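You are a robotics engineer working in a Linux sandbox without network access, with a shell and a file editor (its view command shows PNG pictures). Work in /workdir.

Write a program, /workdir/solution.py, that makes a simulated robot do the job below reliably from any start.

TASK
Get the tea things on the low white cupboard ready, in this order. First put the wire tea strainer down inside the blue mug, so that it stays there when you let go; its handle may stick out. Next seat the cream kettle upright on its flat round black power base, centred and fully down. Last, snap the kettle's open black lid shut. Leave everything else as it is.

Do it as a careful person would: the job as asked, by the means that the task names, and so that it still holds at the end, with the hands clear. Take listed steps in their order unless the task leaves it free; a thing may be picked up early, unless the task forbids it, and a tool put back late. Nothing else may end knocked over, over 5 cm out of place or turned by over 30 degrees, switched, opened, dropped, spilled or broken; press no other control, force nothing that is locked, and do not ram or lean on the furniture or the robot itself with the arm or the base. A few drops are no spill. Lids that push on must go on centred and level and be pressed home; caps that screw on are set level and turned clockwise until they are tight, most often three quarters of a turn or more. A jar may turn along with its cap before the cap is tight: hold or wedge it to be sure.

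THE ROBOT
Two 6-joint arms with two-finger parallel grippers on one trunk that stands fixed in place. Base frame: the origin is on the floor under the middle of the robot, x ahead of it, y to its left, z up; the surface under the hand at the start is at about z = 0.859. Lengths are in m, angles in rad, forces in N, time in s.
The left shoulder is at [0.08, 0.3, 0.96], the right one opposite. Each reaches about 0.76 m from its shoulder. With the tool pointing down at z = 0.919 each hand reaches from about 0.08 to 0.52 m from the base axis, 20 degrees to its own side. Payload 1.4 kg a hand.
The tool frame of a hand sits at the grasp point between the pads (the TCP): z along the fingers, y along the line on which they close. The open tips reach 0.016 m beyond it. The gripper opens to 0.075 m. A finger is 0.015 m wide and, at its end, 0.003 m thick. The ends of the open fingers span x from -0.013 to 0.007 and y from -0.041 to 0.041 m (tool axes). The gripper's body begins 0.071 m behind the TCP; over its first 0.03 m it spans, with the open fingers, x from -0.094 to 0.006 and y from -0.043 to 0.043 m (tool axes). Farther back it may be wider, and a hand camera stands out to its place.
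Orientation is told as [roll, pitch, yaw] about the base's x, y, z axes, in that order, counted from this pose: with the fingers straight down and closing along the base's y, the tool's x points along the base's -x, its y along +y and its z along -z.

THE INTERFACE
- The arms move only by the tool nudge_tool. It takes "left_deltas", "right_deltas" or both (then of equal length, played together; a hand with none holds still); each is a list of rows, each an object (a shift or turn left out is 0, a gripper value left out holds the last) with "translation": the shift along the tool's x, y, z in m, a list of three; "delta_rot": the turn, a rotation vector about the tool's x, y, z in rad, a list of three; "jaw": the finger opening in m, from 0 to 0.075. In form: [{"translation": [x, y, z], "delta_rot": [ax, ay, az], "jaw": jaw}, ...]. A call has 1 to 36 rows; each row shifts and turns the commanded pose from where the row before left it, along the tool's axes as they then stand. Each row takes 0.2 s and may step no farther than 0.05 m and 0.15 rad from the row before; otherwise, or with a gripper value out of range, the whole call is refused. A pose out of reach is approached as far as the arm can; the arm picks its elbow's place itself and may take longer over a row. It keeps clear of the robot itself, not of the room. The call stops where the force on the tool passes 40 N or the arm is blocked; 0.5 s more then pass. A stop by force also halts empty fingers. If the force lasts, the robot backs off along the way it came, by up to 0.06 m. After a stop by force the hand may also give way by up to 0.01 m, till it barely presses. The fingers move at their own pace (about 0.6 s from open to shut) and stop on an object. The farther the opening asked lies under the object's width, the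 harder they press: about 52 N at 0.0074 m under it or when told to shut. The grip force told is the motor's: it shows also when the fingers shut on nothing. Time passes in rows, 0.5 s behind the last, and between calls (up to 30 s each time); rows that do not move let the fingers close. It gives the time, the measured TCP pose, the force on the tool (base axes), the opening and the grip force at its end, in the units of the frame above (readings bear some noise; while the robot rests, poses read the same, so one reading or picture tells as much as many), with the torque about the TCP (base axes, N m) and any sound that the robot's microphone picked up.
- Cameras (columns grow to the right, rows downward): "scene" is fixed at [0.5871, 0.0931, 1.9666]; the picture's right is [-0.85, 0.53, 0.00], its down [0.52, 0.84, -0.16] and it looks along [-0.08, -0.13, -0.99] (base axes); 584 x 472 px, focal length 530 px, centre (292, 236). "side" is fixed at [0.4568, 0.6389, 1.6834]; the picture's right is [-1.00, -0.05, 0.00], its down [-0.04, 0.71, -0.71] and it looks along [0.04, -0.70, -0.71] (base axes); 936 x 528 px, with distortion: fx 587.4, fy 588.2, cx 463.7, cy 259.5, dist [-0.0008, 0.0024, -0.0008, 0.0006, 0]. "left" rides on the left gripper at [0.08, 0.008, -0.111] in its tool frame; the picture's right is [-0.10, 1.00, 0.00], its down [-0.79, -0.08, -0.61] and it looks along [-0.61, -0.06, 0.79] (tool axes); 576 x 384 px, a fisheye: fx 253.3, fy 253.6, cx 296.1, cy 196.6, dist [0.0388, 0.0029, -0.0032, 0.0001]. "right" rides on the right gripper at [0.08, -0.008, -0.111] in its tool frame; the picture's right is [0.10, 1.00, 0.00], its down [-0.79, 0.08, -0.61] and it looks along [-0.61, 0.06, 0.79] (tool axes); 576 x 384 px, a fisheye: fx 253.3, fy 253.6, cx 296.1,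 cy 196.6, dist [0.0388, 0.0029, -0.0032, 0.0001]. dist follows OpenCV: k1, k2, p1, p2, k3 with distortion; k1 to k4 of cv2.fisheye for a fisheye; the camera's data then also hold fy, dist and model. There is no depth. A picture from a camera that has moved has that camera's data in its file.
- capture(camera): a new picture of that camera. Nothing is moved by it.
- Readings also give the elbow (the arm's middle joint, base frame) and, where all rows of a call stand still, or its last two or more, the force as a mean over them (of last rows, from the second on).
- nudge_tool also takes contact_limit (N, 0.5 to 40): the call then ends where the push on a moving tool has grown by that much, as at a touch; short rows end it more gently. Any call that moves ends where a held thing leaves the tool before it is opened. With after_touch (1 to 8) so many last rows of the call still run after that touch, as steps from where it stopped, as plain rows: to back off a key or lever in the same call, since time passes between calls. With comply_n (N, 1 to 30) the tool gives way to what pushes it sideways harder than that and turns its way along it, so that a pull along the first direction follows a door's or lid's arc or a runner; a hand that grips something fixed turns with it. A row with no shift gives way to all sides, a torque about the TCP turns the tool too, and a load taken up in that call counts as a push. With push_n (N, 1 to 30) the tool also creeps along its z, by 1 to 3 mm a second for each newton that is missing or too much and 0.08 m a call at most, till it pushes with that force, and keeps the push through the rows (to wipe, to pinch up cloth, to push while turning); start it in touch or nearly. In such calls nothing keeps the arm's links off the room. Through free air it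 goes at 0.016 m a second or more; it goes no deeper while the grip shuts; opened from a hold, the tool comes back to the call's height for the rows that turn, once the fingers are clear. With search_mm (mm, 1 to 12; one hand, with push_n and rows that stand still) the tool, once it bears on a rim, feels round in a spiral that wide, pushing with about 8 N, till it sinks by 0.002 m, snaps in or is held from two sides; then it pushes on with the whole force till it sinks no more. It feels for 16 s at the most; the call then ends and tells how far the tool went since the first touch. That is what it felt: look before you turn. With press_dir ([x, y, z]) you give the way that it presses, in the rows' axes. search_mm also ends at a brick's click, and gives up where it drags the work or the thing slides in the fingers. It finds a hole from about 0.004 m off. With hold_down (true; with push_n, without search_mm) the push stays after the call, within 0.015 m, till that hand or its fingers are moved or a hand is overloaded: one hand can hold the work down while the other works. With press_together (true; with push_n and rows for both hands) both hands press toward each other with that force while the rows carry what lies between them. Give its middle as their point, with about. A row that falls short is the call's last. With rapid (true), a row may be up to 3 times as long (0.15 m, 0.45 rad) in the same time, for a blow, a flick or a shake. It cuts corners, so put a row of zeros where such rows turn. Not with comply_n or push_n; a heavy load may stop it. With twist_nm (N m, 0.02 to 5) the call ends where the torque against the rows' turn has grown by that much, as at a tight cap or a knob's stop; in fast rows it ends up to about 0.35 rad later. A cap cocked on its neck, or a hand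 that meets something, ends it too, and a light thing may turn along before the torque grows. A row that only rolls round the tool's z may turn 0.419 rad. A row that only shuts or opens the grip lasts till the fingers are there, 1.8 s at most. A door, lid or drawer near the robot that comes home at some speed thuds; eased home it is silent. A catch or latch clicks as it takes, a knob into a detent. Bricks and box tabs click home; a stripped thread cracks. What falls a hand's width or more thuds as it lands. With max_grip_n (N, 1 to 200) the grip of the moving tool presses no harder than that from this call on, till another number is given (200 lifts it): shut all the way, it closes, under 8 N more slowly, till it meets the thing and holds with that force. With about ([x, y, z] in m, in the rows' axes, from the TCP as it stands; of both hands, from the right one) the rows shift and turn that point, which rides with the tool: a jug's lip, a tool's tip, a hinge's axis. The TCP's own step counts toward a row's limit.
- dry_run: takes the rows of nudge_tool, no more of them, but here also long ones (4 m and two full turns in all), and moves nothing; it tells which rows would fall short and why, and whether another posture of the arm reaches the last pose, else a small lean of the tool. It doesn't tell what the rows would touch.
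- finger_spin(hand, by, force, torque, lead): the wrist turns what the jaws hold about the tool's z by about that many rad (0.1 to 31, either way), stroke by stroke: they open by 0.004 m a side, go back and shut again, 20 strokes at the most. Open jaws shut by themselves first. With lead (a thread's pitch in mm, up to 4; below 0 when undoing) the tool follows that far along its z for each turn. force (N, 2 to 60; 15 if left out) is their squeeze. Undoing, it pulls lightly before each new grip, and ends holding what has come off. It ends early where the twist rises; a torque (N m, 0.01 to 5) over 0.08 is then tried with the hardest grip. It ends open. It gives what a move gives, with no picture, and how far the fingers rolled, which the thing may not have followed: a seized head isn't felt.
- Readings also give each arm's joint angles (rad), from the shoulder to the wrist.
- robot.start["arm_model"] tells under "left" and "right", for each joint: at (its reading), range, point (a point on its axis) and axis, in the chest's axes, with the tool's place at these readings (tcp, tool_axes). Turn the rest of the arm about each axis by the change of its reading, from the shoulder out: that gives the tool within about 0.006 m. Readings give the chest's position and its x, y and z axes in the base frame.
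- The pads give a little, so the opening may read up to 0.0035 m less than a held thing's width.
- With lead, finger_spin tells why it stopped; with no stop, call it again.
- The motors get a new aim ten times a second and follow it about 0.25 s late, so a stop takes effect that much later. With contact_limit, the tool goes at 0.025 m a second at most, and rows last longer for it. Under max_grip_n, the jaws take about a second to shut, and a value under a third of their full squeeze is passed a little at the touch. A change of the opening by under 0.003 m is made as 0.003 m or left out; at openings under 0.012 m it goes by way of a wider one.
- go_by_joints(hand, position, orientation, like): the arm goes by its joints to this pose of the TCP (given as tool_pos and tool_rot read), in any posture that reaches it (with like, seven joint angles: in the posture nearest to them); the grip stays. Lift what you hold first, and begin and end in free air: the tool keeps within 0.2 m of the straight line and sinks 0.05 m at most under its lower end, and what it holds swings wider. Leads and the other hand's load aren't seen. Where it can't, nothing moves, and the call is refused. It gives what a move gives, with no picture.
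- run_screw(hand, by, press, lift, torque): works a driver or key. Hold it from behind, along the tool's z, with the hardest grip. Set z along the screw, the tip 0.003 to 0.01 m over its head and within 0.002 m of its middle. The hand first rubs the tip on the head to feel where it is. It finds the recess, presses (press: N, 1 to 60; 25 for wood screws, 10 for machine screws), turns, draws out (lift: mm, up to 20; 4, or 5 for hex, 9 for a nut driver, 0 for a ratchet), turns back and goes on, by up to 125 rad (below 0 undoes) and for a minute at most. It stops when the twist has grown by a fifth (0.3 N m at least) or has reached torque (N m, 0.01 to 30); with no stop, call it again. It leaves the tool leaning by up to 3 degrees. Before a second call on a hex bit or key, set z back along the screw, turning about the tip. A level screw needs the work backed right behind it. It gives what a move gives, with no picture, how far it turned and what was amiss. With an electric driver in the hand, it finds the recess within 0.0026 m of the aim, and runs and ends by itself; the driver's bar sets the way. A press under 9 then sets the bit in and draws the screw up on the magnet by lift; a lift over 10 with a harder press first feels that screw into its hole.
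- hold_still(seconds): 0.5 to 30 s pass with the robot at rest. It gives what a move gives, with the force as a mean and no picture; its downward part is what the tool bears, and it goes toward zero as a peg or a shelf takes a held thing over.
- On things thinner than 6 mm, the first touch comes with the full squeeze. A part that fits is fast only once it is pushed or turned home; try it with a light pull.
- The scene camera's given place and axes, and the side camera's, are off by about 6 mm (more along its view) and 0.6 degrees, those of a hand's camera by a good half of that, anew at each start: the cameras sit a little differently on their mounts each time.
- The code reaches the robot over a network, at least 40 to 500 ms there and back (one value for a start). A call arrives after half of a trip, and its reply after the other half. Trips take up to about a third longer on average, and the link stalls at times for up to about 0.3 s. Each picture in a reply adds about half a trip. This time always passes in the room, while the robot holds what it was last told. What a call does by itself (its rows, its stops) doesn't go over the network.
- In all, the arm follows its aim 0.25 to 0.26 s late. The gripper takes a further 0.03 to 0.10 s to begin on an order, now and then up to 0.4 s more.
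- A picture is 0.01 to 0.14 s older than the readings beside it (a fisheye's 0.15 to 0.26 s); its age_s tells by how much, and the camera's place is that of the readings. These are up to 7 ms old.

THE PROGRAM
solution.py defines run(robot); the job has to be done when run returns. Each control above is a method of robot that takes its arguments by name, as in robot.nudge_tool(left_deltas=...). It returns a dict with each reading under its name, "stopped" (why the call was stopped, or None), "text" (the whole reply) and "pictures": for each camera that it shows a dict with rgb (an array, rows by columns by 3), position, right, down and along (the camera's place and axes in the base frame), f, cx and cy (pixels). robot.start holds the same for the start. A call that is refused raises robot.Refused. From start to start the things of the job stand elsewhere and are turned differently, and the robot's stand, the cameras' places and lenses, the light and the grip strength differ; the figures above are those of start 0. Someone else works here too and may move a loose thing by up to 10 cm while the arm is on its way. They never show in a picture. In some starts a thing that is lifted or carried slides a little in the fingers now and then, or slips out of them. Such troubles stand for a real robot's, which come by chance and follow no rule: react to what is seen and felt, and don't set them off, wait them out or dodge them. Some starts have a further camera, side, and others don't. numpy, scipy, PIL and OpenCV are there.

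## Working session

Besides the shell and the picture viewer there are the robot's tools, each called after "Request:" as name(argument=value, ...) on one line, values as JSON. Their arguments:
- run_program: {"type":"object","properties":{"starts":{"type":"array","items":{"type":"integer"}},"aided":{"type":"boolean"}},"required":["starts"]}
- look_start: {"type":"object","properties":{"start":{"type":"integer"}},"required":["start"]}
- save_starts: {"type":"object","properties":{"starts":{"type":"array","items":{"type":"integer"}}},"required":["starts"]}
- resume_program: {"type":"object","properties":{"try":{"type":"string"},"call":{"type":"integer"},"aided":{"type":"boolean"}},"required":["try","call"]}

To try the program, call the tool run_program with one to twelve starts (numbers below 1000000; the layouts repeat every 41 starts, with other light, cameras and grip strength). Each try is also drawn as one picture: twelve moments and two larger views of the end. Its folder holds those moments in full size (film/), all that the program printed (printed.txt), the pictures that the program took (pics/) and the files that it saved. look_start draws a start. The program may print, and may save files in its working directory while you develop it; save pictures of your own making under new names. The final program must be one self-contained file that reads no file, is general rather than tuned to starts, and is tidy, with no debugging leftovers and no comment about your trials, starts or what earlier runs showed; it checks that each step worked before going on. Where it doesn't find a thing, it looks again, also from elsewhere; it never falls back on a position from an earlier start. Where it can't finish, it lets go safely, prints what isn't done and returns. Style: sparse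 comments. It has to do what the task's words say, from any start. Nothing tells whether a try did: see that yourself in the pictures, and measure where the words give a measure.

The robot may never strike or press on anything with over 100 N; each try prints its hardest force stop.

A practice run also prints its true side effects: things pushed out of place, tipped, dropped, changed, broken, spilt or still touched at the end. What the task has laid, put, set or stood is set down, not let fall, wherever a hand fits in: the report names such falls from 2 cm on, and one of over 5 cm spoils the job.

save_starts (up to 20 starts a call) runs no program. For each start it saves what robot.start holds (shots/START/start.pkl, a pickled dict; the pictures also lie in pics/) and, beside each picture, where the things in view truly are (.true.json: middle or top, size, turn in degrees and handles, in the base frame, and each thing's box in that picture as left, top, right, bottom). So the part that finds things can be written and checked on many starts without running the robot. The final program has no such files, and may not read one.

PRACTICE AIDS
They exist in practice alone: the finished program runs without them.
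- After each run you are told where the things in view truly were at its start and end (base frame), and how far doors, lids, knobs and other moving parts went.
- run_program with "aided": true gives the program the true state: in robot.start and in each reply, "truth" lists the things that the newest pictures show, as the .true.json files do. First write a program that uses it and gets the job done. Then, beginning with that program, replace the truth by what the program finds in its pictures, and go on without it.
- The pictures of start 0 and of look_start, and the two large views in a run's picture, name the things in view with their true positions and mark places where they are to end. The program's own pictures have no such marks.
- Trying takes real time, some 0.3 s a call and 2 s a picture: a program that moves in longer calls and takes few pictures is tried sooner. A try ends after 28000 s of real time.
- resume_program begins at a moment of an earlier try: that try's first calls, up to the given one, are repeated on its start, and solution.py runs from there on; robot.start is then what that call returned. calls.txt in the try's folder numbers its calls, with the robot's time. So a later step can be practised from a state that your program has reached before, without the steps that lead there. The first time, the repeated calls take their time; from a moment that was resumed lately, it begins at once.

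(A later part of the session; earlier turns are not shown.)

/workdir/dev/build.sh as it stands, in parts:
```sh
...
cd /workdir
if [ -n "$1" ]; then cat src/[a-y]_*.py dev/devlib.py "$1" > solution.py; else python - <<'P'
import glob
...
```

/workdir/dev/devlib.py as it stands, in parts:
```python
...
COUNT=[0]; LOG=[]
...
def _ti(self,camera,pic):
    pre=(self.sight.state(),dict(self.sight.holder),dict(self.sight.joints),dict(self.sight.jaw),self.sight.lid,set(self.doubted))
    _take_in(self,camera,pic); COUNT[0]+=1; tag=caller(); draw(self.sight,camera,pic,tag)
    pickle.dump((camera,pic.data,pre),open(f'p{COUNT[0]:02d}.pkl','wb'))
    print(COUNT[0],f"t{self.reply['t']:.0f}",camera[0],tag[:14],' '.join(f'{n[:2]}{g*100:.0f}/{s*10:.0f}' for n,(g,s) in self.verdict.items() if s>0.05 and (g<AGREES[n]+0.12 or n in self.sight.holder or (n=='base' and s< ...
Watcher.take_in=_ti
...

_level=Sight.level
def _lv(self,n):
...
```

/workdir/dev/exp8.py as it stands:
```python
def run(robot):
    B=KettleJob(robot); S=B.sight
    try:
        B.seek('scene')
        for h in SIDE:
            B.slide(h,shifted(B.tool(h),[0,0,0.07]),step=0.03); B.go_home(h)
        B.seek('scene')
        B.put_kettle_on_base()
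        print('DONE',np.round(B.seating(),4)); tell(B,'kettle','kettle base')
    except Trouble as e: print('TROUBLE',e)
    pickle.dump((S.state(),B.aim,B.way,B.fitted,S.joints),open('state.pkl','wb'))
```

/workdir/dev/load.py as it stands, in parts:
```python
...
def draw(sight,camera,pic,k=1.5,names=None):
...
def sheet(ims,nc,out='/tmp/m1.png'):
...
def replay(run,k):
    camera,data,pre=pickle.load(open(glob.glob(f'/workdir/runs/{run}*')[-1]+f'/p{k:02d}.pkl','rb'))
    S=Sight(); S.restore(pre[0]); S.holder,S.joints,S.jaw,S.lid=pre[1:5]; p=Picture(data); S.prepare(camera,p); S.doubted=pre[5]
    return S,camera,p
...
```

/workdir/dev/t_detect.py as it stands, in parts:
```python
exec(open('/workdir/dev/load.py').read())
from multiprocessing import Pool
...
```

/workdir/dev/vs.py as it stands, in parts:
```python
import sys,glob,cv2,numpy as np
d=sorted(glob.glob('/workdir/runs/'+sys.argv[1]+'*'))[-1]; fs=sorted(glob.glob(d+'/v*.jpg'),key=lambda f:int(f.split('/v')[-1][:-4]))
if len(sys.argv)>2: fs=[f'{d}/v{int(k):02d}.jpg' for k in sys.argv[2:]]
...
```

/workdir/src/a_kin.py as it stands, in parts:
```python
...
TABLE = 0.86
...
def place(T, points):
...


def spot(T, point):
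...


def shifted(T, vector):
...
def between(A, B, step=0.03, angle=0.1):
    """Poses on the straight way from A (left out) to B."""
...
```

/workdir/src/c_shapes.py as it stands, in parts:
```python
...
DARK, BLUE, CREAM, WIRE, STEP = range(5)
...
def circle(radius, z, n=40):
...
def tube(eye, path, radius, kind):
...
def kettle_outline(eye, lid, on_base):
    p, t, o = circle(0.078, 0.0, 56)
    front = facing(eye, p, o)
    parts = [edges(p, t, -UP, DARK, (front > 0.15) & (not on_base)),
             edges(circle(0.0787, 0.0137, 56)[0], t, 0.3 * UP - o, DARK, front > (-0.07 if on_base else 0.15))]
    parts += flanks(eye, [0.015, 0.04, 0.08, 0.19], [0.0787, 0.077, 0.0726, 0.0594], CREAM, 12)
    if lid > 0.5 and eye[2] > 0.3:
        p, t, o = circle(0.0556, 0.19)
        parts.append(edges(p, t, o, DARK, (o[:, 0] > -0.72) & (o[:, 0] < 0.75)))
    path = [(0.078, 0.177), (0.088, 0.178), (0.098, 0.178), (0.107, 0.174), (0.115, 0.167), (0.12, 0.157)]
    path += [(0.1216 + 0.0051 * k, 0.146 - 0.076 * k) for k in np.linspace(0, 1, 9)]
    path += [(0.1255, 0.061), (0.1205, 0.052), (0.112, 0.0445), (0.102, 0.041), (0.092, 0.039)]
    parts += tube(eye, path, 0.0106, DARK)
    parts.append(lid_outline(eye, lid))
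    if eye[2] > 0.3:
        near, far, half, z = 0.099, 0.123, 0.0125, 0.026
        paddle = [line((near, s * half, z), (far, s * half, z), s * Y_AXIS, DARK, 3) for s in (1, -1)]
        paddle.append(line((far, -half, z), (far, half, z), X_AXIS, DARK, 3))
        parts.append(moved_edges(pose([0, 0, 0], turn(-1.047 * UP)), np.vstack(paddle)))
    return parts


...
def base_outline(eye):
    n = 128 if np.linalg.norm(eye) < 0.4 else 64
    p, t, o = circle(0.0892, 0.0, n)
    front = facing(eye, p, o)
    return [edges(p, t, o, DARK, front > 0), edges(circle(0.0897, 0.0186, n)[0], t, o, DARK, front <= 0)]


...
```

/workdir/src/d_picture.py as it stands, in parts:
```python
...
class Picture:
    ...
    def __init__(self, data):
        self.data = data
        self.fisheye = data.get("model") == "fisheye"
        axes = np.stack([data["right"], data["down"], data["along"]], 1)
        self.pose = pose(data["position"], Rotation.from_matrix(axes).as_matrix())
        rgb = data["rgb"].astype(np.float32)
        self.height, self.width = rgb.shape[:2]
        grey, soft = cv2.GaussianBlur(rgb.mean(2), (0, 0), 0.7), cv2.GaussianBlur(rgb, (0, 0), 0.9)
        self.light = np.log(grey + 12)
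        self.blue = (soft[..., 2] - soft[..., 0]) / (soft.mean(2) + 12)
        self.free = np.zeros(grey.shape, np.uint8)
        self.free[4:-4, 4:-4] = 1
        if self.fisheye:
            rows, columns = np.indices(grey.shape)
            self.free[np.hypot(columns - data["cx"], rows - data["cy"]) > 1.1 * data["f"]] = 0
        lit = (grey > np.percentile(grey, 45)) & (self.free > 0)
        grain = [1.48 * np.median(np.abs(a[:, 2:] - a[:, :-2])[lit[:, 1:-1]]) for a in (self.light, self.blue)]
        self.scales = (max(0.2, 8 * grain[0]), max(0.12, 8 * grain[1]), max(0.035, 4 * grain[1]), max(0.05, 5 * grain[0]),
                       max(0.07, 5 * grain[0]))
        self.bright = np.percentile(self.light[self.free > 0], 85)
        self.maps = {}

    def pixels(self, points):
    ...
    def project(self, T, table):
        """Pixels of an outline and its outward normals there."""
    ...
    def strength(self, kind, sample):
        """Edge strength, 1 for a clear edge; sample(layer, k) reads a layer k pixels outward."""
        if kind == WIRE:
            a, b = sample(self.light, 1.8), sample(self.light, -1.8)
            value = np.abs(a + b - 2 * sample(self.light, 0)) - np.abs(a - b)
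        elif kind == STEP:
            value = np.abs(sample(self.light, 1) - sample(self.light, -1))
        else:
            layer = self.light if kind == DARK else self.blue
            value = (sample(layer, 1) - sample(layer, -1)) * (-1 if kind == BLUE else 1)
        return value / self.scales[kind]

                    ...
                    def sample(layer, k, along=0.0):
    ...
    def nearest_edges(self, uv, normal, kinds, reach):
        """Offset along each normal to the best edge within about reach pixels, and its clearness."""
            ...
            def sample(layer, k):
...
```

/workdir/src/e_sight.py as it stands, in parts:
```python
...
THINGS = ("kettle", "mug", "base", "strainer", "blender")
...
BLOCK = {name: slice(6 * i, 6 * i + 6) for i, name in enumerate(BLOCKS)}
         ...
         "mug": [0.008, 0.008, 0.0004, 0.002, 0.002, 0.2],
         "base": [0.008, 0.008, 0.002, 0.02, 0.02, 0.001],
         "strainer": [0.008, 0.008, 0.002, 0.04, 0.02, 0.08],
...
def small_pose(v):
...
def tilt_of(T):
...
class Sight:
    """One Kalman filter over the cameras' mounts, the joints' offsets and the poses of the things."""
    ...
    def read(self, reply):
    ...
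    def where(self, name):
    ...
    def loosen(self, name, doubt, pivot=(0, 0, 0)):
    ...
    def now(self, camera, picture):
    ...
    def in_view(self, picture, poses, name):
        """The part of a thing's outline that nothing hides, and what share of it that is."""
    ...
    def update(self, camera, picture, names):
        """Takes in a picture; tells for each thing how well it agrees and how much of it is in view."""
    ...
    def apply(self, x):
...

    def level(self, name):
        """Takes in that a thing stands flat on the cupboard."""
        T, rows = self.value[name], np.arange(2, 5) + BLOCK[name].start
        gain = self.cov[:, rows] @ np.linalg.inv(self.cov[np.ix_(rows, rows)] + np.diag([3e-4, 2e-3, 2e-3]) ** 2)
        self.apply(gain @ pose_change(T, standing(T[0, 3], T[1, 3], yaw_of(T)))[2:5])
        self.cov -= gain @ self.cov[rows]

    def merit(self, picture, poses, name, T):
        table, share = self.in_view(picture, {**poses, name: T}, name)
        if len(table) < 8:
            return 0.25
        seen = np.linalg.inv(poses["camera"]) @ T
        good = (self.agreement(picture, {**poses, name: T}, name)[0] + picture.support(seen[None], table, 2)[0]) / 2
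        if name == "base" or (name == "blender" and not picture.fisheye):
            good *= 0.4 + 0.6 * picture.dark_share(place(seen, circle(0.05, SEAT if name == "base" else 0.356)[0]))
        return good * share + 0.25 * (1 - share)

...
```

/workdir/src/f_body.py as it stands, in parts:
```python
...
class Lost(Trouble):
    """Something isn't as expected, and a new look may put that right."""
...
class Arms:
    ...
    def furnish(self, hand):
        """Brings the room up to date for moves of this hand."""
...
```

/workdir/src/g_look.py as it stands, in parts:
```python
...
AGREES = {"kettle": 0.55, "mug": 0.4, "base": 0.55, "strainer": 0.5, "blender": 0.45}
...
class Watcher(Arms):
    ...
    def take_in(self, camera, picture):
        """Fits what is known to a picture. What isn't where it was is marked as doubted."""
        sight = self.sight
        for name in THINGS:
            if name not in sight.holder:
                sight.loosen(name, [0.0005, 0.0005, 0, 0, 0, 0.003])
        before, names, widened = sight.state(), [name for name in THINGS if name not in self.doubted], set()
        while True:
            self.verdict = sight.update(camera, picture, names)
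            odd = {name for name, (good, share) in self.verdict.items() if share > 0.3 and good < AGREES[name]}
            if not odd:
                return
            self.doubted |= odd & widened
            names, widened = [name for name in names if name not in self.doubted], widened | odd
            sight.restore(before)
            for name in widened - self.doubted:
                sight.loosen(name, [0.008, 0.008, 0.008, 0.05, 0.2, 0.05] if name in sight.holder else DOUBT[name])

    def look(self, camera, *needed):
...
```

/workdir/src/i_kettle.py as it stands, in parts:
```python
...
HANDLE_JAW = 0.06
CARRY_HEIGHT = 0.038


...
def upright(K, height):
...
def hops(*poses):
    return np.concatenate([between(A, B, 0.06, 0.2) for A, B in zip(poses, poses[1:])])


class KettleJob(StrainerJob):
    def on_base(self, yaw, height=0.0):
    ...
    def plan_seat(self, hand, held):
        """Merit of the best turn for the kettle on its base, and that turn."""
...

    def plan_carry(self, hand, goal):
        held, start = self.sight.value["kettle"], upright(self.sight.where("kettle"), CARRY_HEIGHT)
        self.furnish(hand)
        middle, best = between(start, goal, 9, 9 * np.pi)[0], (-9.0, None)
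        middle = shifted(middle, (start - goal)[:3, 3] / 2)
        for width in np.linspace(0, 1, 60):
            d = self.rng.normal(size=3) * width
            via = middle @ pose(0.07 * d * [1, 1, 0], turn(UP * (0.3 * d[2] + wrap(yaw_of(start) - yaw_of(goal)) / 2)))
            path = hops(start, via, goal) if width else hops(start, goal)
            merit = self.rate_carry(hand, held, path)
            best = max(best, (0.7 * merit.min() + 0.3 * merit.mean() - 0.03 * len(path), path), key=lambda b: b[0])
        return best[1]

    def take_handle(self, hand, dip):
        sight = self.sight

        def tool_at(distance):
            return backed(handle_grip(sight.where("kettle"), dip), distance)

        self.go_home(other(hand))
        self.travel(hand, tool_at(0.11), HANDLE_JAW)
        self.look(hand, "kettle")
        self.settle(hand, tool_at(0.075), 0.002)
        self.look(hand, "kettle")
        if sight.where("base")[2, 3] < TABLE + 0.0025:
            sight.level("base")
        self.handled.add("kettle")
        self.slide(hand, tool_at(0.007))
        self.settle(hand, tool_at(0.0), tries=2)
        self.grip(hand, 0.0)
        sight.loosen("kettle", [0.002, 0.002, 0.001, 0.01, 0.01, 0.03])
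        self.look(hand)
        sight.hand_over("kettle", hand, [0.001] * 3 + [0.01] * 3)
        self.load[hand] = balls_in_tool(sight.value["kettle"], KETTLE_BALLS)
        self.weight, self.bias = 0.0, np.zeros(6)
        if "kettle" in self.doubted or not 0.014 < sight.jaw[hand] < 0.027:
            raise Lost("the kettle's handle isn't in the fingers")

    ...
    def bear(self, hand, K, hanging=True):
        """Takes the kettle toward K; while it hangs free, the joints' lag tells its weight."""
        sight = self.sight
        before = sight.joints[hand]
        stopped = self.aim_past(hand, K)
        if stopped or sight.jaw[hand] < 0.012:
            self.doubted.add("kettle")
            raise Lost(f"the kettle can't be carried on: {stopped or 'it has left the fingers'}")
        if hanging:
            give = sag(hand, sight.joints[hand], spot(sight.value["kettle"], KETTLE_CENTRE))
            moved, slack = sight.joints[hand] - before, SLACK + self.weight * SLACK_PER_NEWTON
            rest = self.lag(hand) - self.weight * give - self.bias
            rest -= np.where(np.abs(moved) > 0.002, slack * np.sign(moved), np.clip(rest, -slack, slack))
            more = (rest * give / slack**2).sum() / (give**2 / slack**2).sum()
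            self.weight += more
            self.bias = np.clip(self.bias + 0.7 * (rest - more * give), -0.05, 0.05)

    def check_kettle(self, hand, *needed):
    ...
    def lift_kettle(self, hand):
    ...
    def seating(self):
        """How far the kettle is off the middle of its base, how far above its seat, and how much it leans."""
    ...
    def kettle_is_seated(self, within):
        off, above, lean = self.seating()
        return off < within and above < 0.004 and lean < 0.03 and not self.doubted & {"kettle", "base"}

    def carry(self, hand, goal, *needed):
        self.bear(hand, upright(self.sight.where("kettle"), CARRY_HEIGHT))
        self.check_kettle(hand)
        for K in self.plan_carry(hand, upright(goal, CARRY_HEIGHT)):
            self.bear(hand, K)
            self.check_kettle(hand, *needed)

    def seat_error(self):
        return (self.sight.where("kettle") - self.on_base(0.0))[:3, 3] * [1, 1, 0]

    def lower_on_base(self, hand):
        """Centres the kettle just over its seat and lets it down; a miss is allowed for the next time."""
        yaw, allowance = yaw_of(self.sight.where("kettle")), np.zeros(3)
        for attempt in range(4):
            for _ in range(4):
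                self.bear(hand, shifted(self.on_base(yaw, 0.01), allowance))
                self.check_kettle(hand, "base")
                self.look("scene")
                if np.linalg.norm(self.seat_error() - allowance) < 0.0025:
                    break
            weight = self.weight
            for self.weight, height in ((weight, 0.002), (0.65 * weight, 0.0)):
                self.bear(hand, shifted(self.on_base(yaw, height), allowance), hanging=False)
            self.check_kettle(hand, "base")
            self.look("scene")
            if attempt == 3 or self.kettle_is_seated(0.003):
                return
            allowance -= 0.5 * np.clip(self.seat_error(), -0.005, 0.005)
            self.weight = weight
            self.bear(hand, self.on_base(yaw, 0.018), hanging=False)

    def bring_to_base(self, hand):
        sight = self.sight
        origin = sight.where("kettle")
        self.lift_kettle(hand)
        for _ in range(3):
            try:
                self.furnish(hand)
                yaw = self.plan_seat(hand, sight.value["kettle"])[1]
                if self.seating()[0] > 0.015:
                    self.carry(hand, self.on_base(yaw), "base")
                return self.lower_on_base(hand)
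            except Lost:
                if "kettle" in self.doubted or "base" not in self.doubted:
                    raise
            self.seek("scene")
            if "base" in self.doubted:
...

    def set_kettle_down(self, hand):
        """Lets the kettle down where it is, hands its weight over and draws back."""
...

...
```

View /tmp/m1.png

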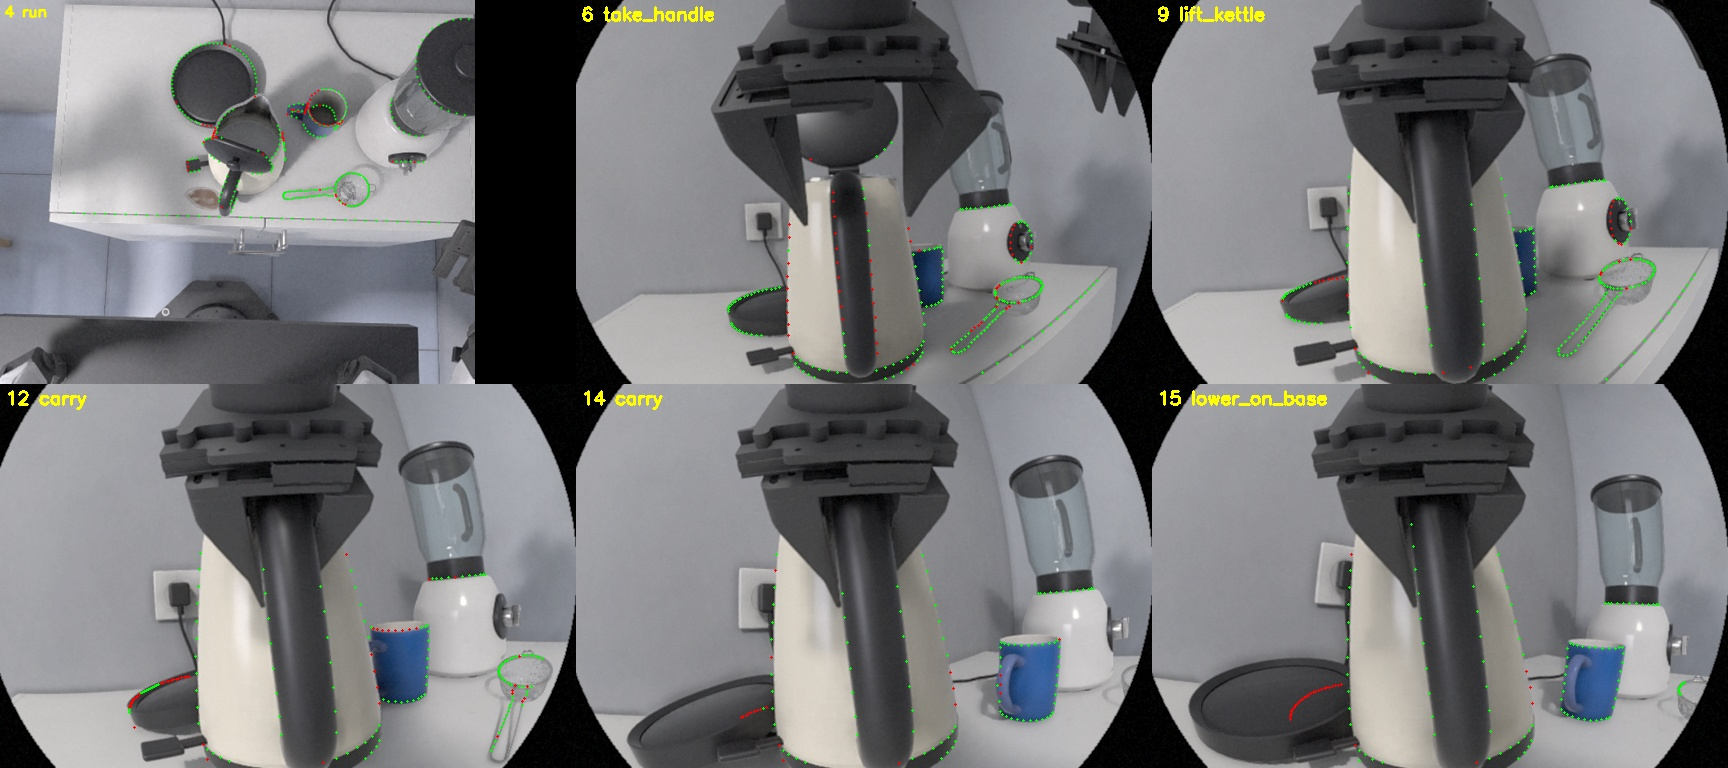

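```bash
cd /workdir; cat > /tmp/t.py <<'E'
exec(open('/workdir/dev/load.py').read())
ims=[]
for run,ks in (('023_start2',(22,23,24)),('023_start31',(24,25,26))):
  for k in ks:
    S,c,p=replay(run,k); S.update(c,p,[n for n in THINGS if n not in S.doubted])
    K,B=S.where('kettle'),S.where('base'); print(run,k,c,((K-B)[:3,3]*1e3).round(1),'tiltK',(K[:2,2]*57.3).round(1),'tiltB',(B[:2,2]*57.3).round(1))
    z=4 if c=='scene' else 2.4
    im=draw(S,c,p,z,['kettle','base']); uv=p.pixels(spot(np.linalg.inv(S.now(c,p)['camera'])@K,[0,0,0.06]))*z
    if c!='scene': uv=np.array(im.shape[1::-1])-uv; uv[1]=min(uv[1],im.shape[0]-250)
    ims.append(cv2.getRectSubPix(im,(600,500),tuple(map(float,uv))))
sheet(ims,3)
E
OMP_NUM_THREADS=1 python /tmp/t.py
```

```text
023_start2 22 scene [-53.4 -32.6  13.9] tiltK [10.1  6.7] tiltB [1.1 2.5]
023_start2 23 left [-52.2 -31.8  14. ] tiltK [9.4 7.1] tiltB [1.1 2.5]
023_start2 24 scene [-52.6 -33.   13.6] tiltK [9.7 7.2] tiltB [1.1 2.5]
023_start31 24 scene [-0.6  1.5 17.3] tiltK [0.2 0.2] tiltB [-0.  -0.1]
023_start31 25 left [-0.2  1.6 15.6] tiltK [0.9 0.1] tiltB [-0.  -0.1]
023_start31 26 scene [-0.4  1.6 16.6] tiltK [0.1 0.3] tiltB [-0.  -0.1]
```

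View /tmp/m1.png

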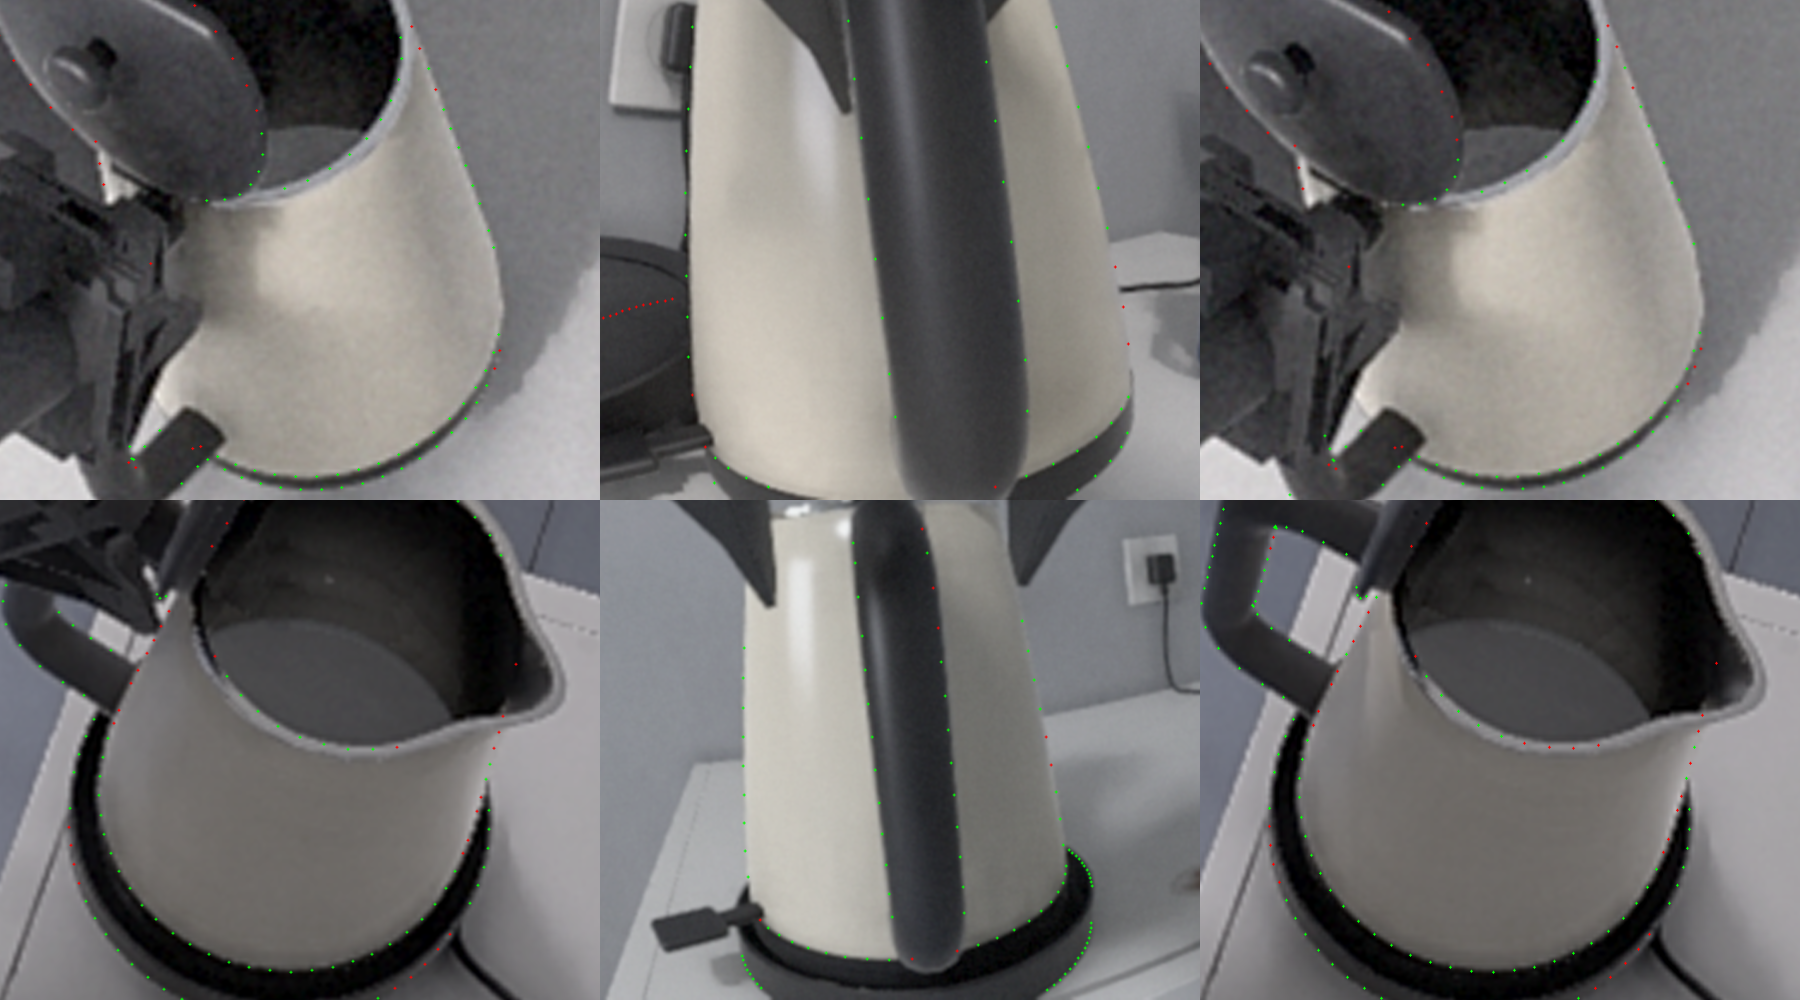

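```bash
cd /workdir; sed -i "s#glob.glob(f'/workdir/runs/{run}\*')\[-1\]#sorted(glob.glob(f'/workdir/runs/{run}*'),key=len)[0]#" dev/load.py; sed -i "s#sorted(glob.glob('/workdir/runs/'+sys.argv\[1\]+'\*'))\[-1\]#sorted(glob.glob('/workdir/runs/'+sys.argv[1]+'*'),key=len)[0]#" dev/vs.py; sed -i "s/for run,ks in .*/for run,ks in (('023_start2',(22,23,24)),):/" /tmp/t.py; OMP_NUM_THREADS=1 python /tmp/t.py
```

```text
023_start2 22 scene [ 0.3 -1.5 19.9] tiltK [-0.2 -0. ] tiltB [-0.  0.]
023_start2 23 left [ 0.8 -2.7 18.1] tiltK [ 0.1 -0.5] tiltB [-0.  0.]
023_start2 24 scene [-0.6 -1.9 18.3] tiltK [ 0.6 -0.6] tiltB [-0.  0.]
```

View /tmp/m1.png

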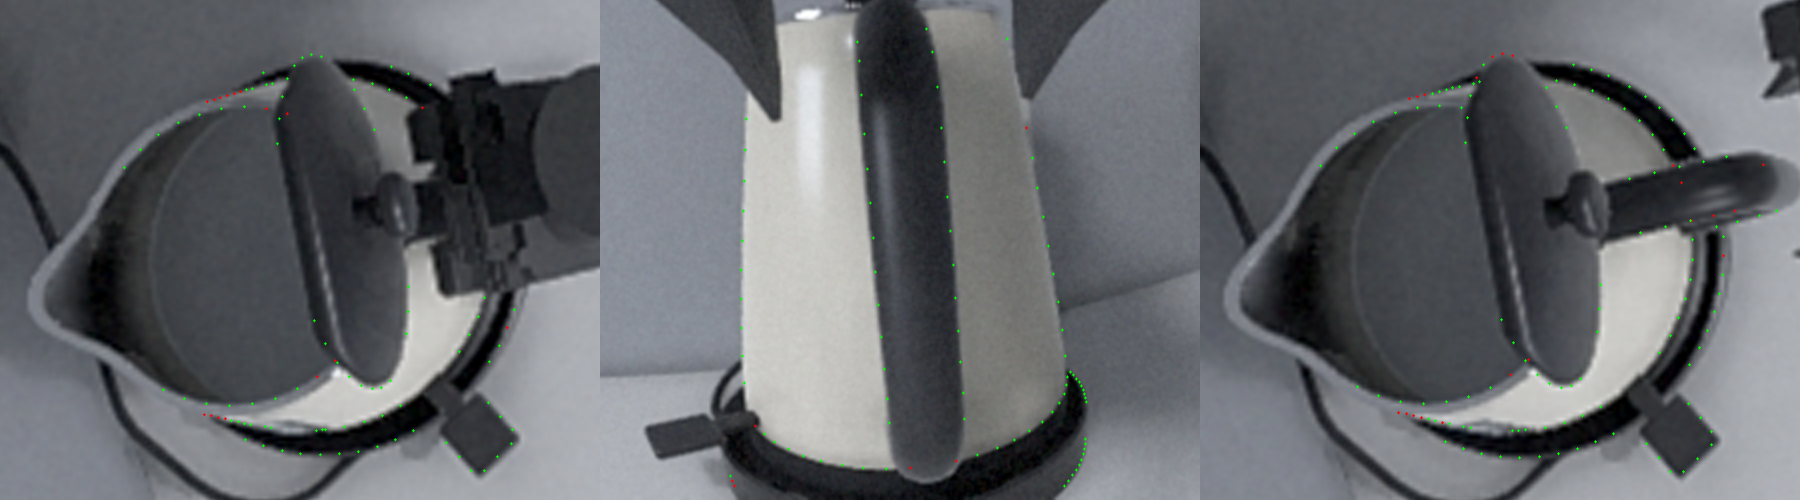

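```bash
cd /workdir; python - <<'P'
f='src/d_picture.py'; s=open(f).read()
s=s.replace("self.light = np.log(grey + 12)\n","self.grey = grey + 12\n        self.light = np.log(self.grey)\n")
s=s.replace('''        elif kind == STEP:
            value = np.abs(sample(self.light, 1) - sample(self.light, -1))
        else:
            layer = self.light if kind == DARK else self.blue
            value = (sample(layer, 1) - sample(layer, -1)) * (-1 if kind == BLUE else 1)
''','''        elif kind in (DARK, STEP):
            value = 2 * (sample(self.grey, 1) - sample(self.grey, -1)) / (sample(self.grey, 2.5) + sample(self.grey, -2.5))
            value = value if kind == DARK else np.abs(value)
        else:
            value = (sample(self.blue, 1) - sample(self.blue, -1)) * (-1 if kind == BLUE else 1)
''')
open(f,'w').write(s)
P
cat > /tmp/t.py <<'E'
exec(open('/workdir/dev/load.py').read())
from collections import defaultdict
acc=defaultdict(list)
def group(n,t):
    r=np.hypot(t[:,0],t[:,1]); z=t[:,2]; k=t[:,9]
    if n=='base': return np.where(z<0.005,'base bottom','base top')
    if n=='kettle': return np.select([k==CREAM,z<0.002,abs(z-.0137)<1e-4,abs(z-.19)<1e-4,z>0.195,abs(z-.026)<1e-4],['flank','foot','band','mouth','lid','paddle'],'handle')
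    return np.array([n+str(int(a)) for a in k])
for run,ks in (('023_start2',range(4,25)),('023_start31',range(4,27)),('021_start7',range(4,20)),('019_start16',range(4,11)),('019_start5',range(4,14))):
  for k in ks:
    S,c,p=replay(run,k); names=[n for n in THINGS if n not in S.doubted]
    for n in ('kettle','base'): S.loosen(n,[0.002]*2+[0.001,0.005,0.005,0.005])
    S.update(c,p,names); P=S.now(c,p)
    if k>21 and run!='021': print(run,k,c,((S.where('kettle')-S.where('base'))[:3,3]*1e3).round(1))
    for n in names:
        t=S.in_view(p,P,n)[0]
        if len(t)<8: continue
        T=np.linalg.inv(P['camera'])@P[n]; uv,nn=p.project(T,t); d,q=p.nearest_edges(uv,nn,t[:,9],2); mm=np.linalg.norm(place(T,t[:,:3]),axis=1)/p.data['f']*1e3
        for g,a,b,m in zip(group(n,t),d,q,mm):
            if b>0.5 and abs(a)<2: acc[g,c=='scene'].append((a,a*m))
for g in sorted(acc): a=np.array(acc[g]); print(g[0],'scene' if g[1] else 'hand',len(a),'px %.2f mm %.2f sd %.2f'%(np.median(a[:,0]),np.median(a[:,1]),a[:,0].std()))
E
OMP_NUM_THREADS=1 python /tmp/t.py
```

```text
023_start2 22 scene [ 0.8 -2.  19.7]
023_start2 23 left [ 2.  -2.5 18.7]
023_start2 24 scene [-0.1 -1.6 18. ]
023_start31 22 scene [ 0.6  0.2 26. ]
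023_start31 23 left [-0.2  2.1 17.5]
023_start31 24 scene [-0.7  2.2 17.5]
023_start31 25 left [ 2.   1.4 15.5]
023_start31 26 scene [-1.   2.3 16.8]
band hand 795 px 0.08 mm 0.06 sd 0.38
band scene 273 px -0.01 mm -0.01 sd 0.31
base bottom hand 388 px 0.11 mm 0.14 sd 0.47
base bottom scene 420 px 0.05 mm 0.09 sd 0.65
base top hand 918 px 0.16 mm 0.24 sd 0.34
base top scene 438 px 0.04 mm 0.08 sd 0.38
blender0 hand 468 px 0.12 mm 0.24 sd 0.57
blender0 scene 460 px 0.12 mm 0.21 sd 0.80
blender3 hand 135 px -0.44 mm -0.43 sd 0.57
blender3 scene 602 px 0.02 mm 0.03 sd 0.22
flank hand 912 px -0.15 mm -0.14 sd 0.59
flank scene 178 px 0.62 mm 1.13 sd 0.80
foot hand 344 px 0.02 mm 0.02 sd 0.40
foot scene 17 px 1.07 mm 2.41 sd 0.40
handle hand 684 px 0.79 mm 0.36 sd 0.63
handle scene 257 px 0.11 mm 0.19 sd 0.56
lid hand 66 px 0.18 mm 0.17 sd 0.76
lid scene 358 px -0.03 mm -0.04 sd 0.77
mouth scene 365 px 0.03 mm 0.05 sd 0.56
mug0 scene 401 px -0.00 mm -0.01 sd 0.88
mug1 hand 1311 px -0.23 mm -0.32 sd 0.63
mug1 scene 430 px 0.12 mm 0.26 sd 0.79
paddle scene 102 px 0.34 mm 0.61 sd 0.60
strainer3 hand 1403 px 0.13 mm 0.16 sd 0.69
strainer3 scene 1263 px -0.04 mm -0.09 sd 0.62
strainer4 hand 244 px -0.15 mm -0.07 sd 0.88
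```

```bash
cd /workdir; python - <<'P'
f='src/c_shapes.py'; s=open(f).read()
s=s.replace("circle(0.0892, 0.0, n)","circle(0.0894, 0.0, n)").replace("circle(0.0897, 0.0186, n)","circle(0.0899, 0.0186, n)").replace("tube(eye, path, 0.0106, DARK)","tube(eye, path, 0.0109, DARK)")
open(f,'w').write(s)
f='src/e_sight.py'; s=open(f).read()
a=s.index("    def level("); b=s.index("    def merit(")
s=s[:a]+'''    def ground_base(self):
        """Takes in that the base lies flat on the cupboard or, if it clearly leans, touches it with its edge."""
        T = self.value["base"] @ small_pose(1e-5 * np.eye(7, 6))
        if tilt_of(T[-1]) < 0.025:
            errors = np.stack([T[:, 2, 3] - TABLE, 0.15 * T[:, 0, 2], 0.15 * T[:, 1, 2]])
        else:
            errors = (T[:, 2, 3] - TABLE - 0.089 * np.hypot(T[:, 0, 2], T[:, 1, 2]))[None]
        H = np.zeros((len(errors), len(self.cov)))
        H[:, BLOCK["base"]] = (errors[:, :6] - errors[:, 6:]) / 1e-5
        gain = self.cov @ H.T @ np.linalg.inv(H @ self.cov @ H.T + 3e-4**2 * np.eye(len(H)))
        self.apply(-gain @ errors[:, 6])
        self.cov -= gain @ H @ self.cov

'''+s[b:]
s=s.replace('"base": [0.008, 0.008, 0.002, 0.02, 0.02, 0.001]','"base": [0.008, 0.008, 0.003, 0.025, 0.025, 0.001]')
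open(f,'w').write(s)
f='src/g_look.py'; s=open(f).read()
s=s.replace("if share > 0.3 and good < AGREES[name]}","if good < AGREES[name] * np.interp(share, [0.08, 0.3], [0, 1])}")
open(f,'w').write(s)

f='src/i_kettle.py'; s=open(f).read()
s=s.replace("CARRY_HEIGHT = 0.038\n","CARRY_HEIGHT = 0.043\n")
s=s.replace("between(A, B, 0.06, 0.2)","between(A, B, 0.04, 0.15)")
s=s.replace('''        if sight.where("base")[2, 3] < TABLE + 0.0025:
            sight.level("base")
''','''        sight.ground_base()
''')
s=s.replace("0.03 * len(path), path)","0.02 * len(path), path)")
s=s.replace('''        return off < within and above < 0.004 and lean < 0.03 and not self.doubted & {"kettle", "base"}''',
'''        return off < within and abs(above) / 0.0033 + lean / 0.043 < 1.3 and not self.doubted & {"kettle", "base"}''')
a=s.index("    def carry("); b=s.index("    def seat_error(")
s=s[:a]+'''    def carry(self, hand, goal, *needed):
        sight = self.sight
        height = CARRY_HEIGHT + min(sight.where("base")[2, 3] - TABLE, 0.004)
        self.bear(hand, upright(sight.where("kettle"), height))
        self.check_kettle(hand)
        path = self.plan_carry(hand, upright(sight.where("kettle"), height), upright(goal, height))
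        # A short first step turns the joints' friction round while the kettle is still in the clear.
        for K in [between(upright(sight.where("kettle"), height), path[0], 0.015)[0], *path]:
            self.bear(hand, K)
            self.check_kettle(hand, *needed)
            self.look("scene", *needed)
            if needed and np.linalg.norm((sight.where("kettle") - K)[:2, 3]) > 0.018:
                raise Lost("something is in the kettle's way")

'''+s[b:]
s=s.replace('''    def plan_carry(self, hand, goal):
        held, start = self.sight.value["kettle"], upright(self.sight.where("kettle"), CARRY_HEIGHT)
        self.furnish(hand)
        middle, best = between(start, goal, 9, 9 * np.pi)[0], (-9.0, None)
        middle = shifted(middle, (start - goal)[:3, 3] / 2)
''','''    def plan_carry(self, hand, start, goal):
        self.furnish(hand)
        held, middle, best = self.sight.value["kettle"], shifted(goal, (start - goal)[:3, 3] / 2), (-9.0, None)
''')
s=s.replace("            self.weight += more\n","            more = np.clip(more, -0.5, 0.5)\n            self.weight += more\n")
s=s.replace("-0.05, 0.05)","-0.025, 0.025)")
a=s.index("    def bring_to_base("); b=s.index("    def set_kettle_down(")
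s=s[:a]+'''    def bring_to_base(self, hand):
        sight = self.sight
        origin = sight.where("kettle")
        self.lift_kettle(hand)
        try:
            if self.seating()[0] > 0.015:
                self.furnish(hand)
                self.carry(hand, self.on_base(self.plan_seat(hand, sight.value["kettle"])[1]), "base")
            self.lower_on_base(hand)
        except Lost:
            if "kettle" not in self.doubted:
                self.carry(hand, origin)
            raise

'''+s[b:]
s=s.replace('''                if np.linalg.norm(self.seat_error() - allowance) < 0.0025:
                    break
''','''                miss = np.linalg.norm(self.seat_error() - allowance)
                if miss < 0.0025:
                    break
            if miss > 0.008:
                raise Lost("the kettle can't be centred over the base")
''')
open(f,'w').write(s)
f='dev/devlib.py'; s=open(f).read()
a=s.index("_level=Sight.level")
s=s[:a]+'''_level=Sight.ground_base
def _lv(self):
    T=self.value['base']; _level(self); U=self.value['base']; print('   level',round((T[2,3]-TABLE)*1e3,1),(T[:2,2]*57.3).round(1),round((U[2,3]-TABLE)*1e3,1),(U[:2,2]*57.3).round(1))
Sight.ground_base=_lv
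'''
s=s.replace("    print(COUNT[0],f\"t{","    if not(camera=='scene' and tag=='carry' and not self.doubted): print(COUNT[0],f\"t{")
open(f,'w').write(s)
P
dev/build.sh dev/exp8.py
```

```text
(no output)
```

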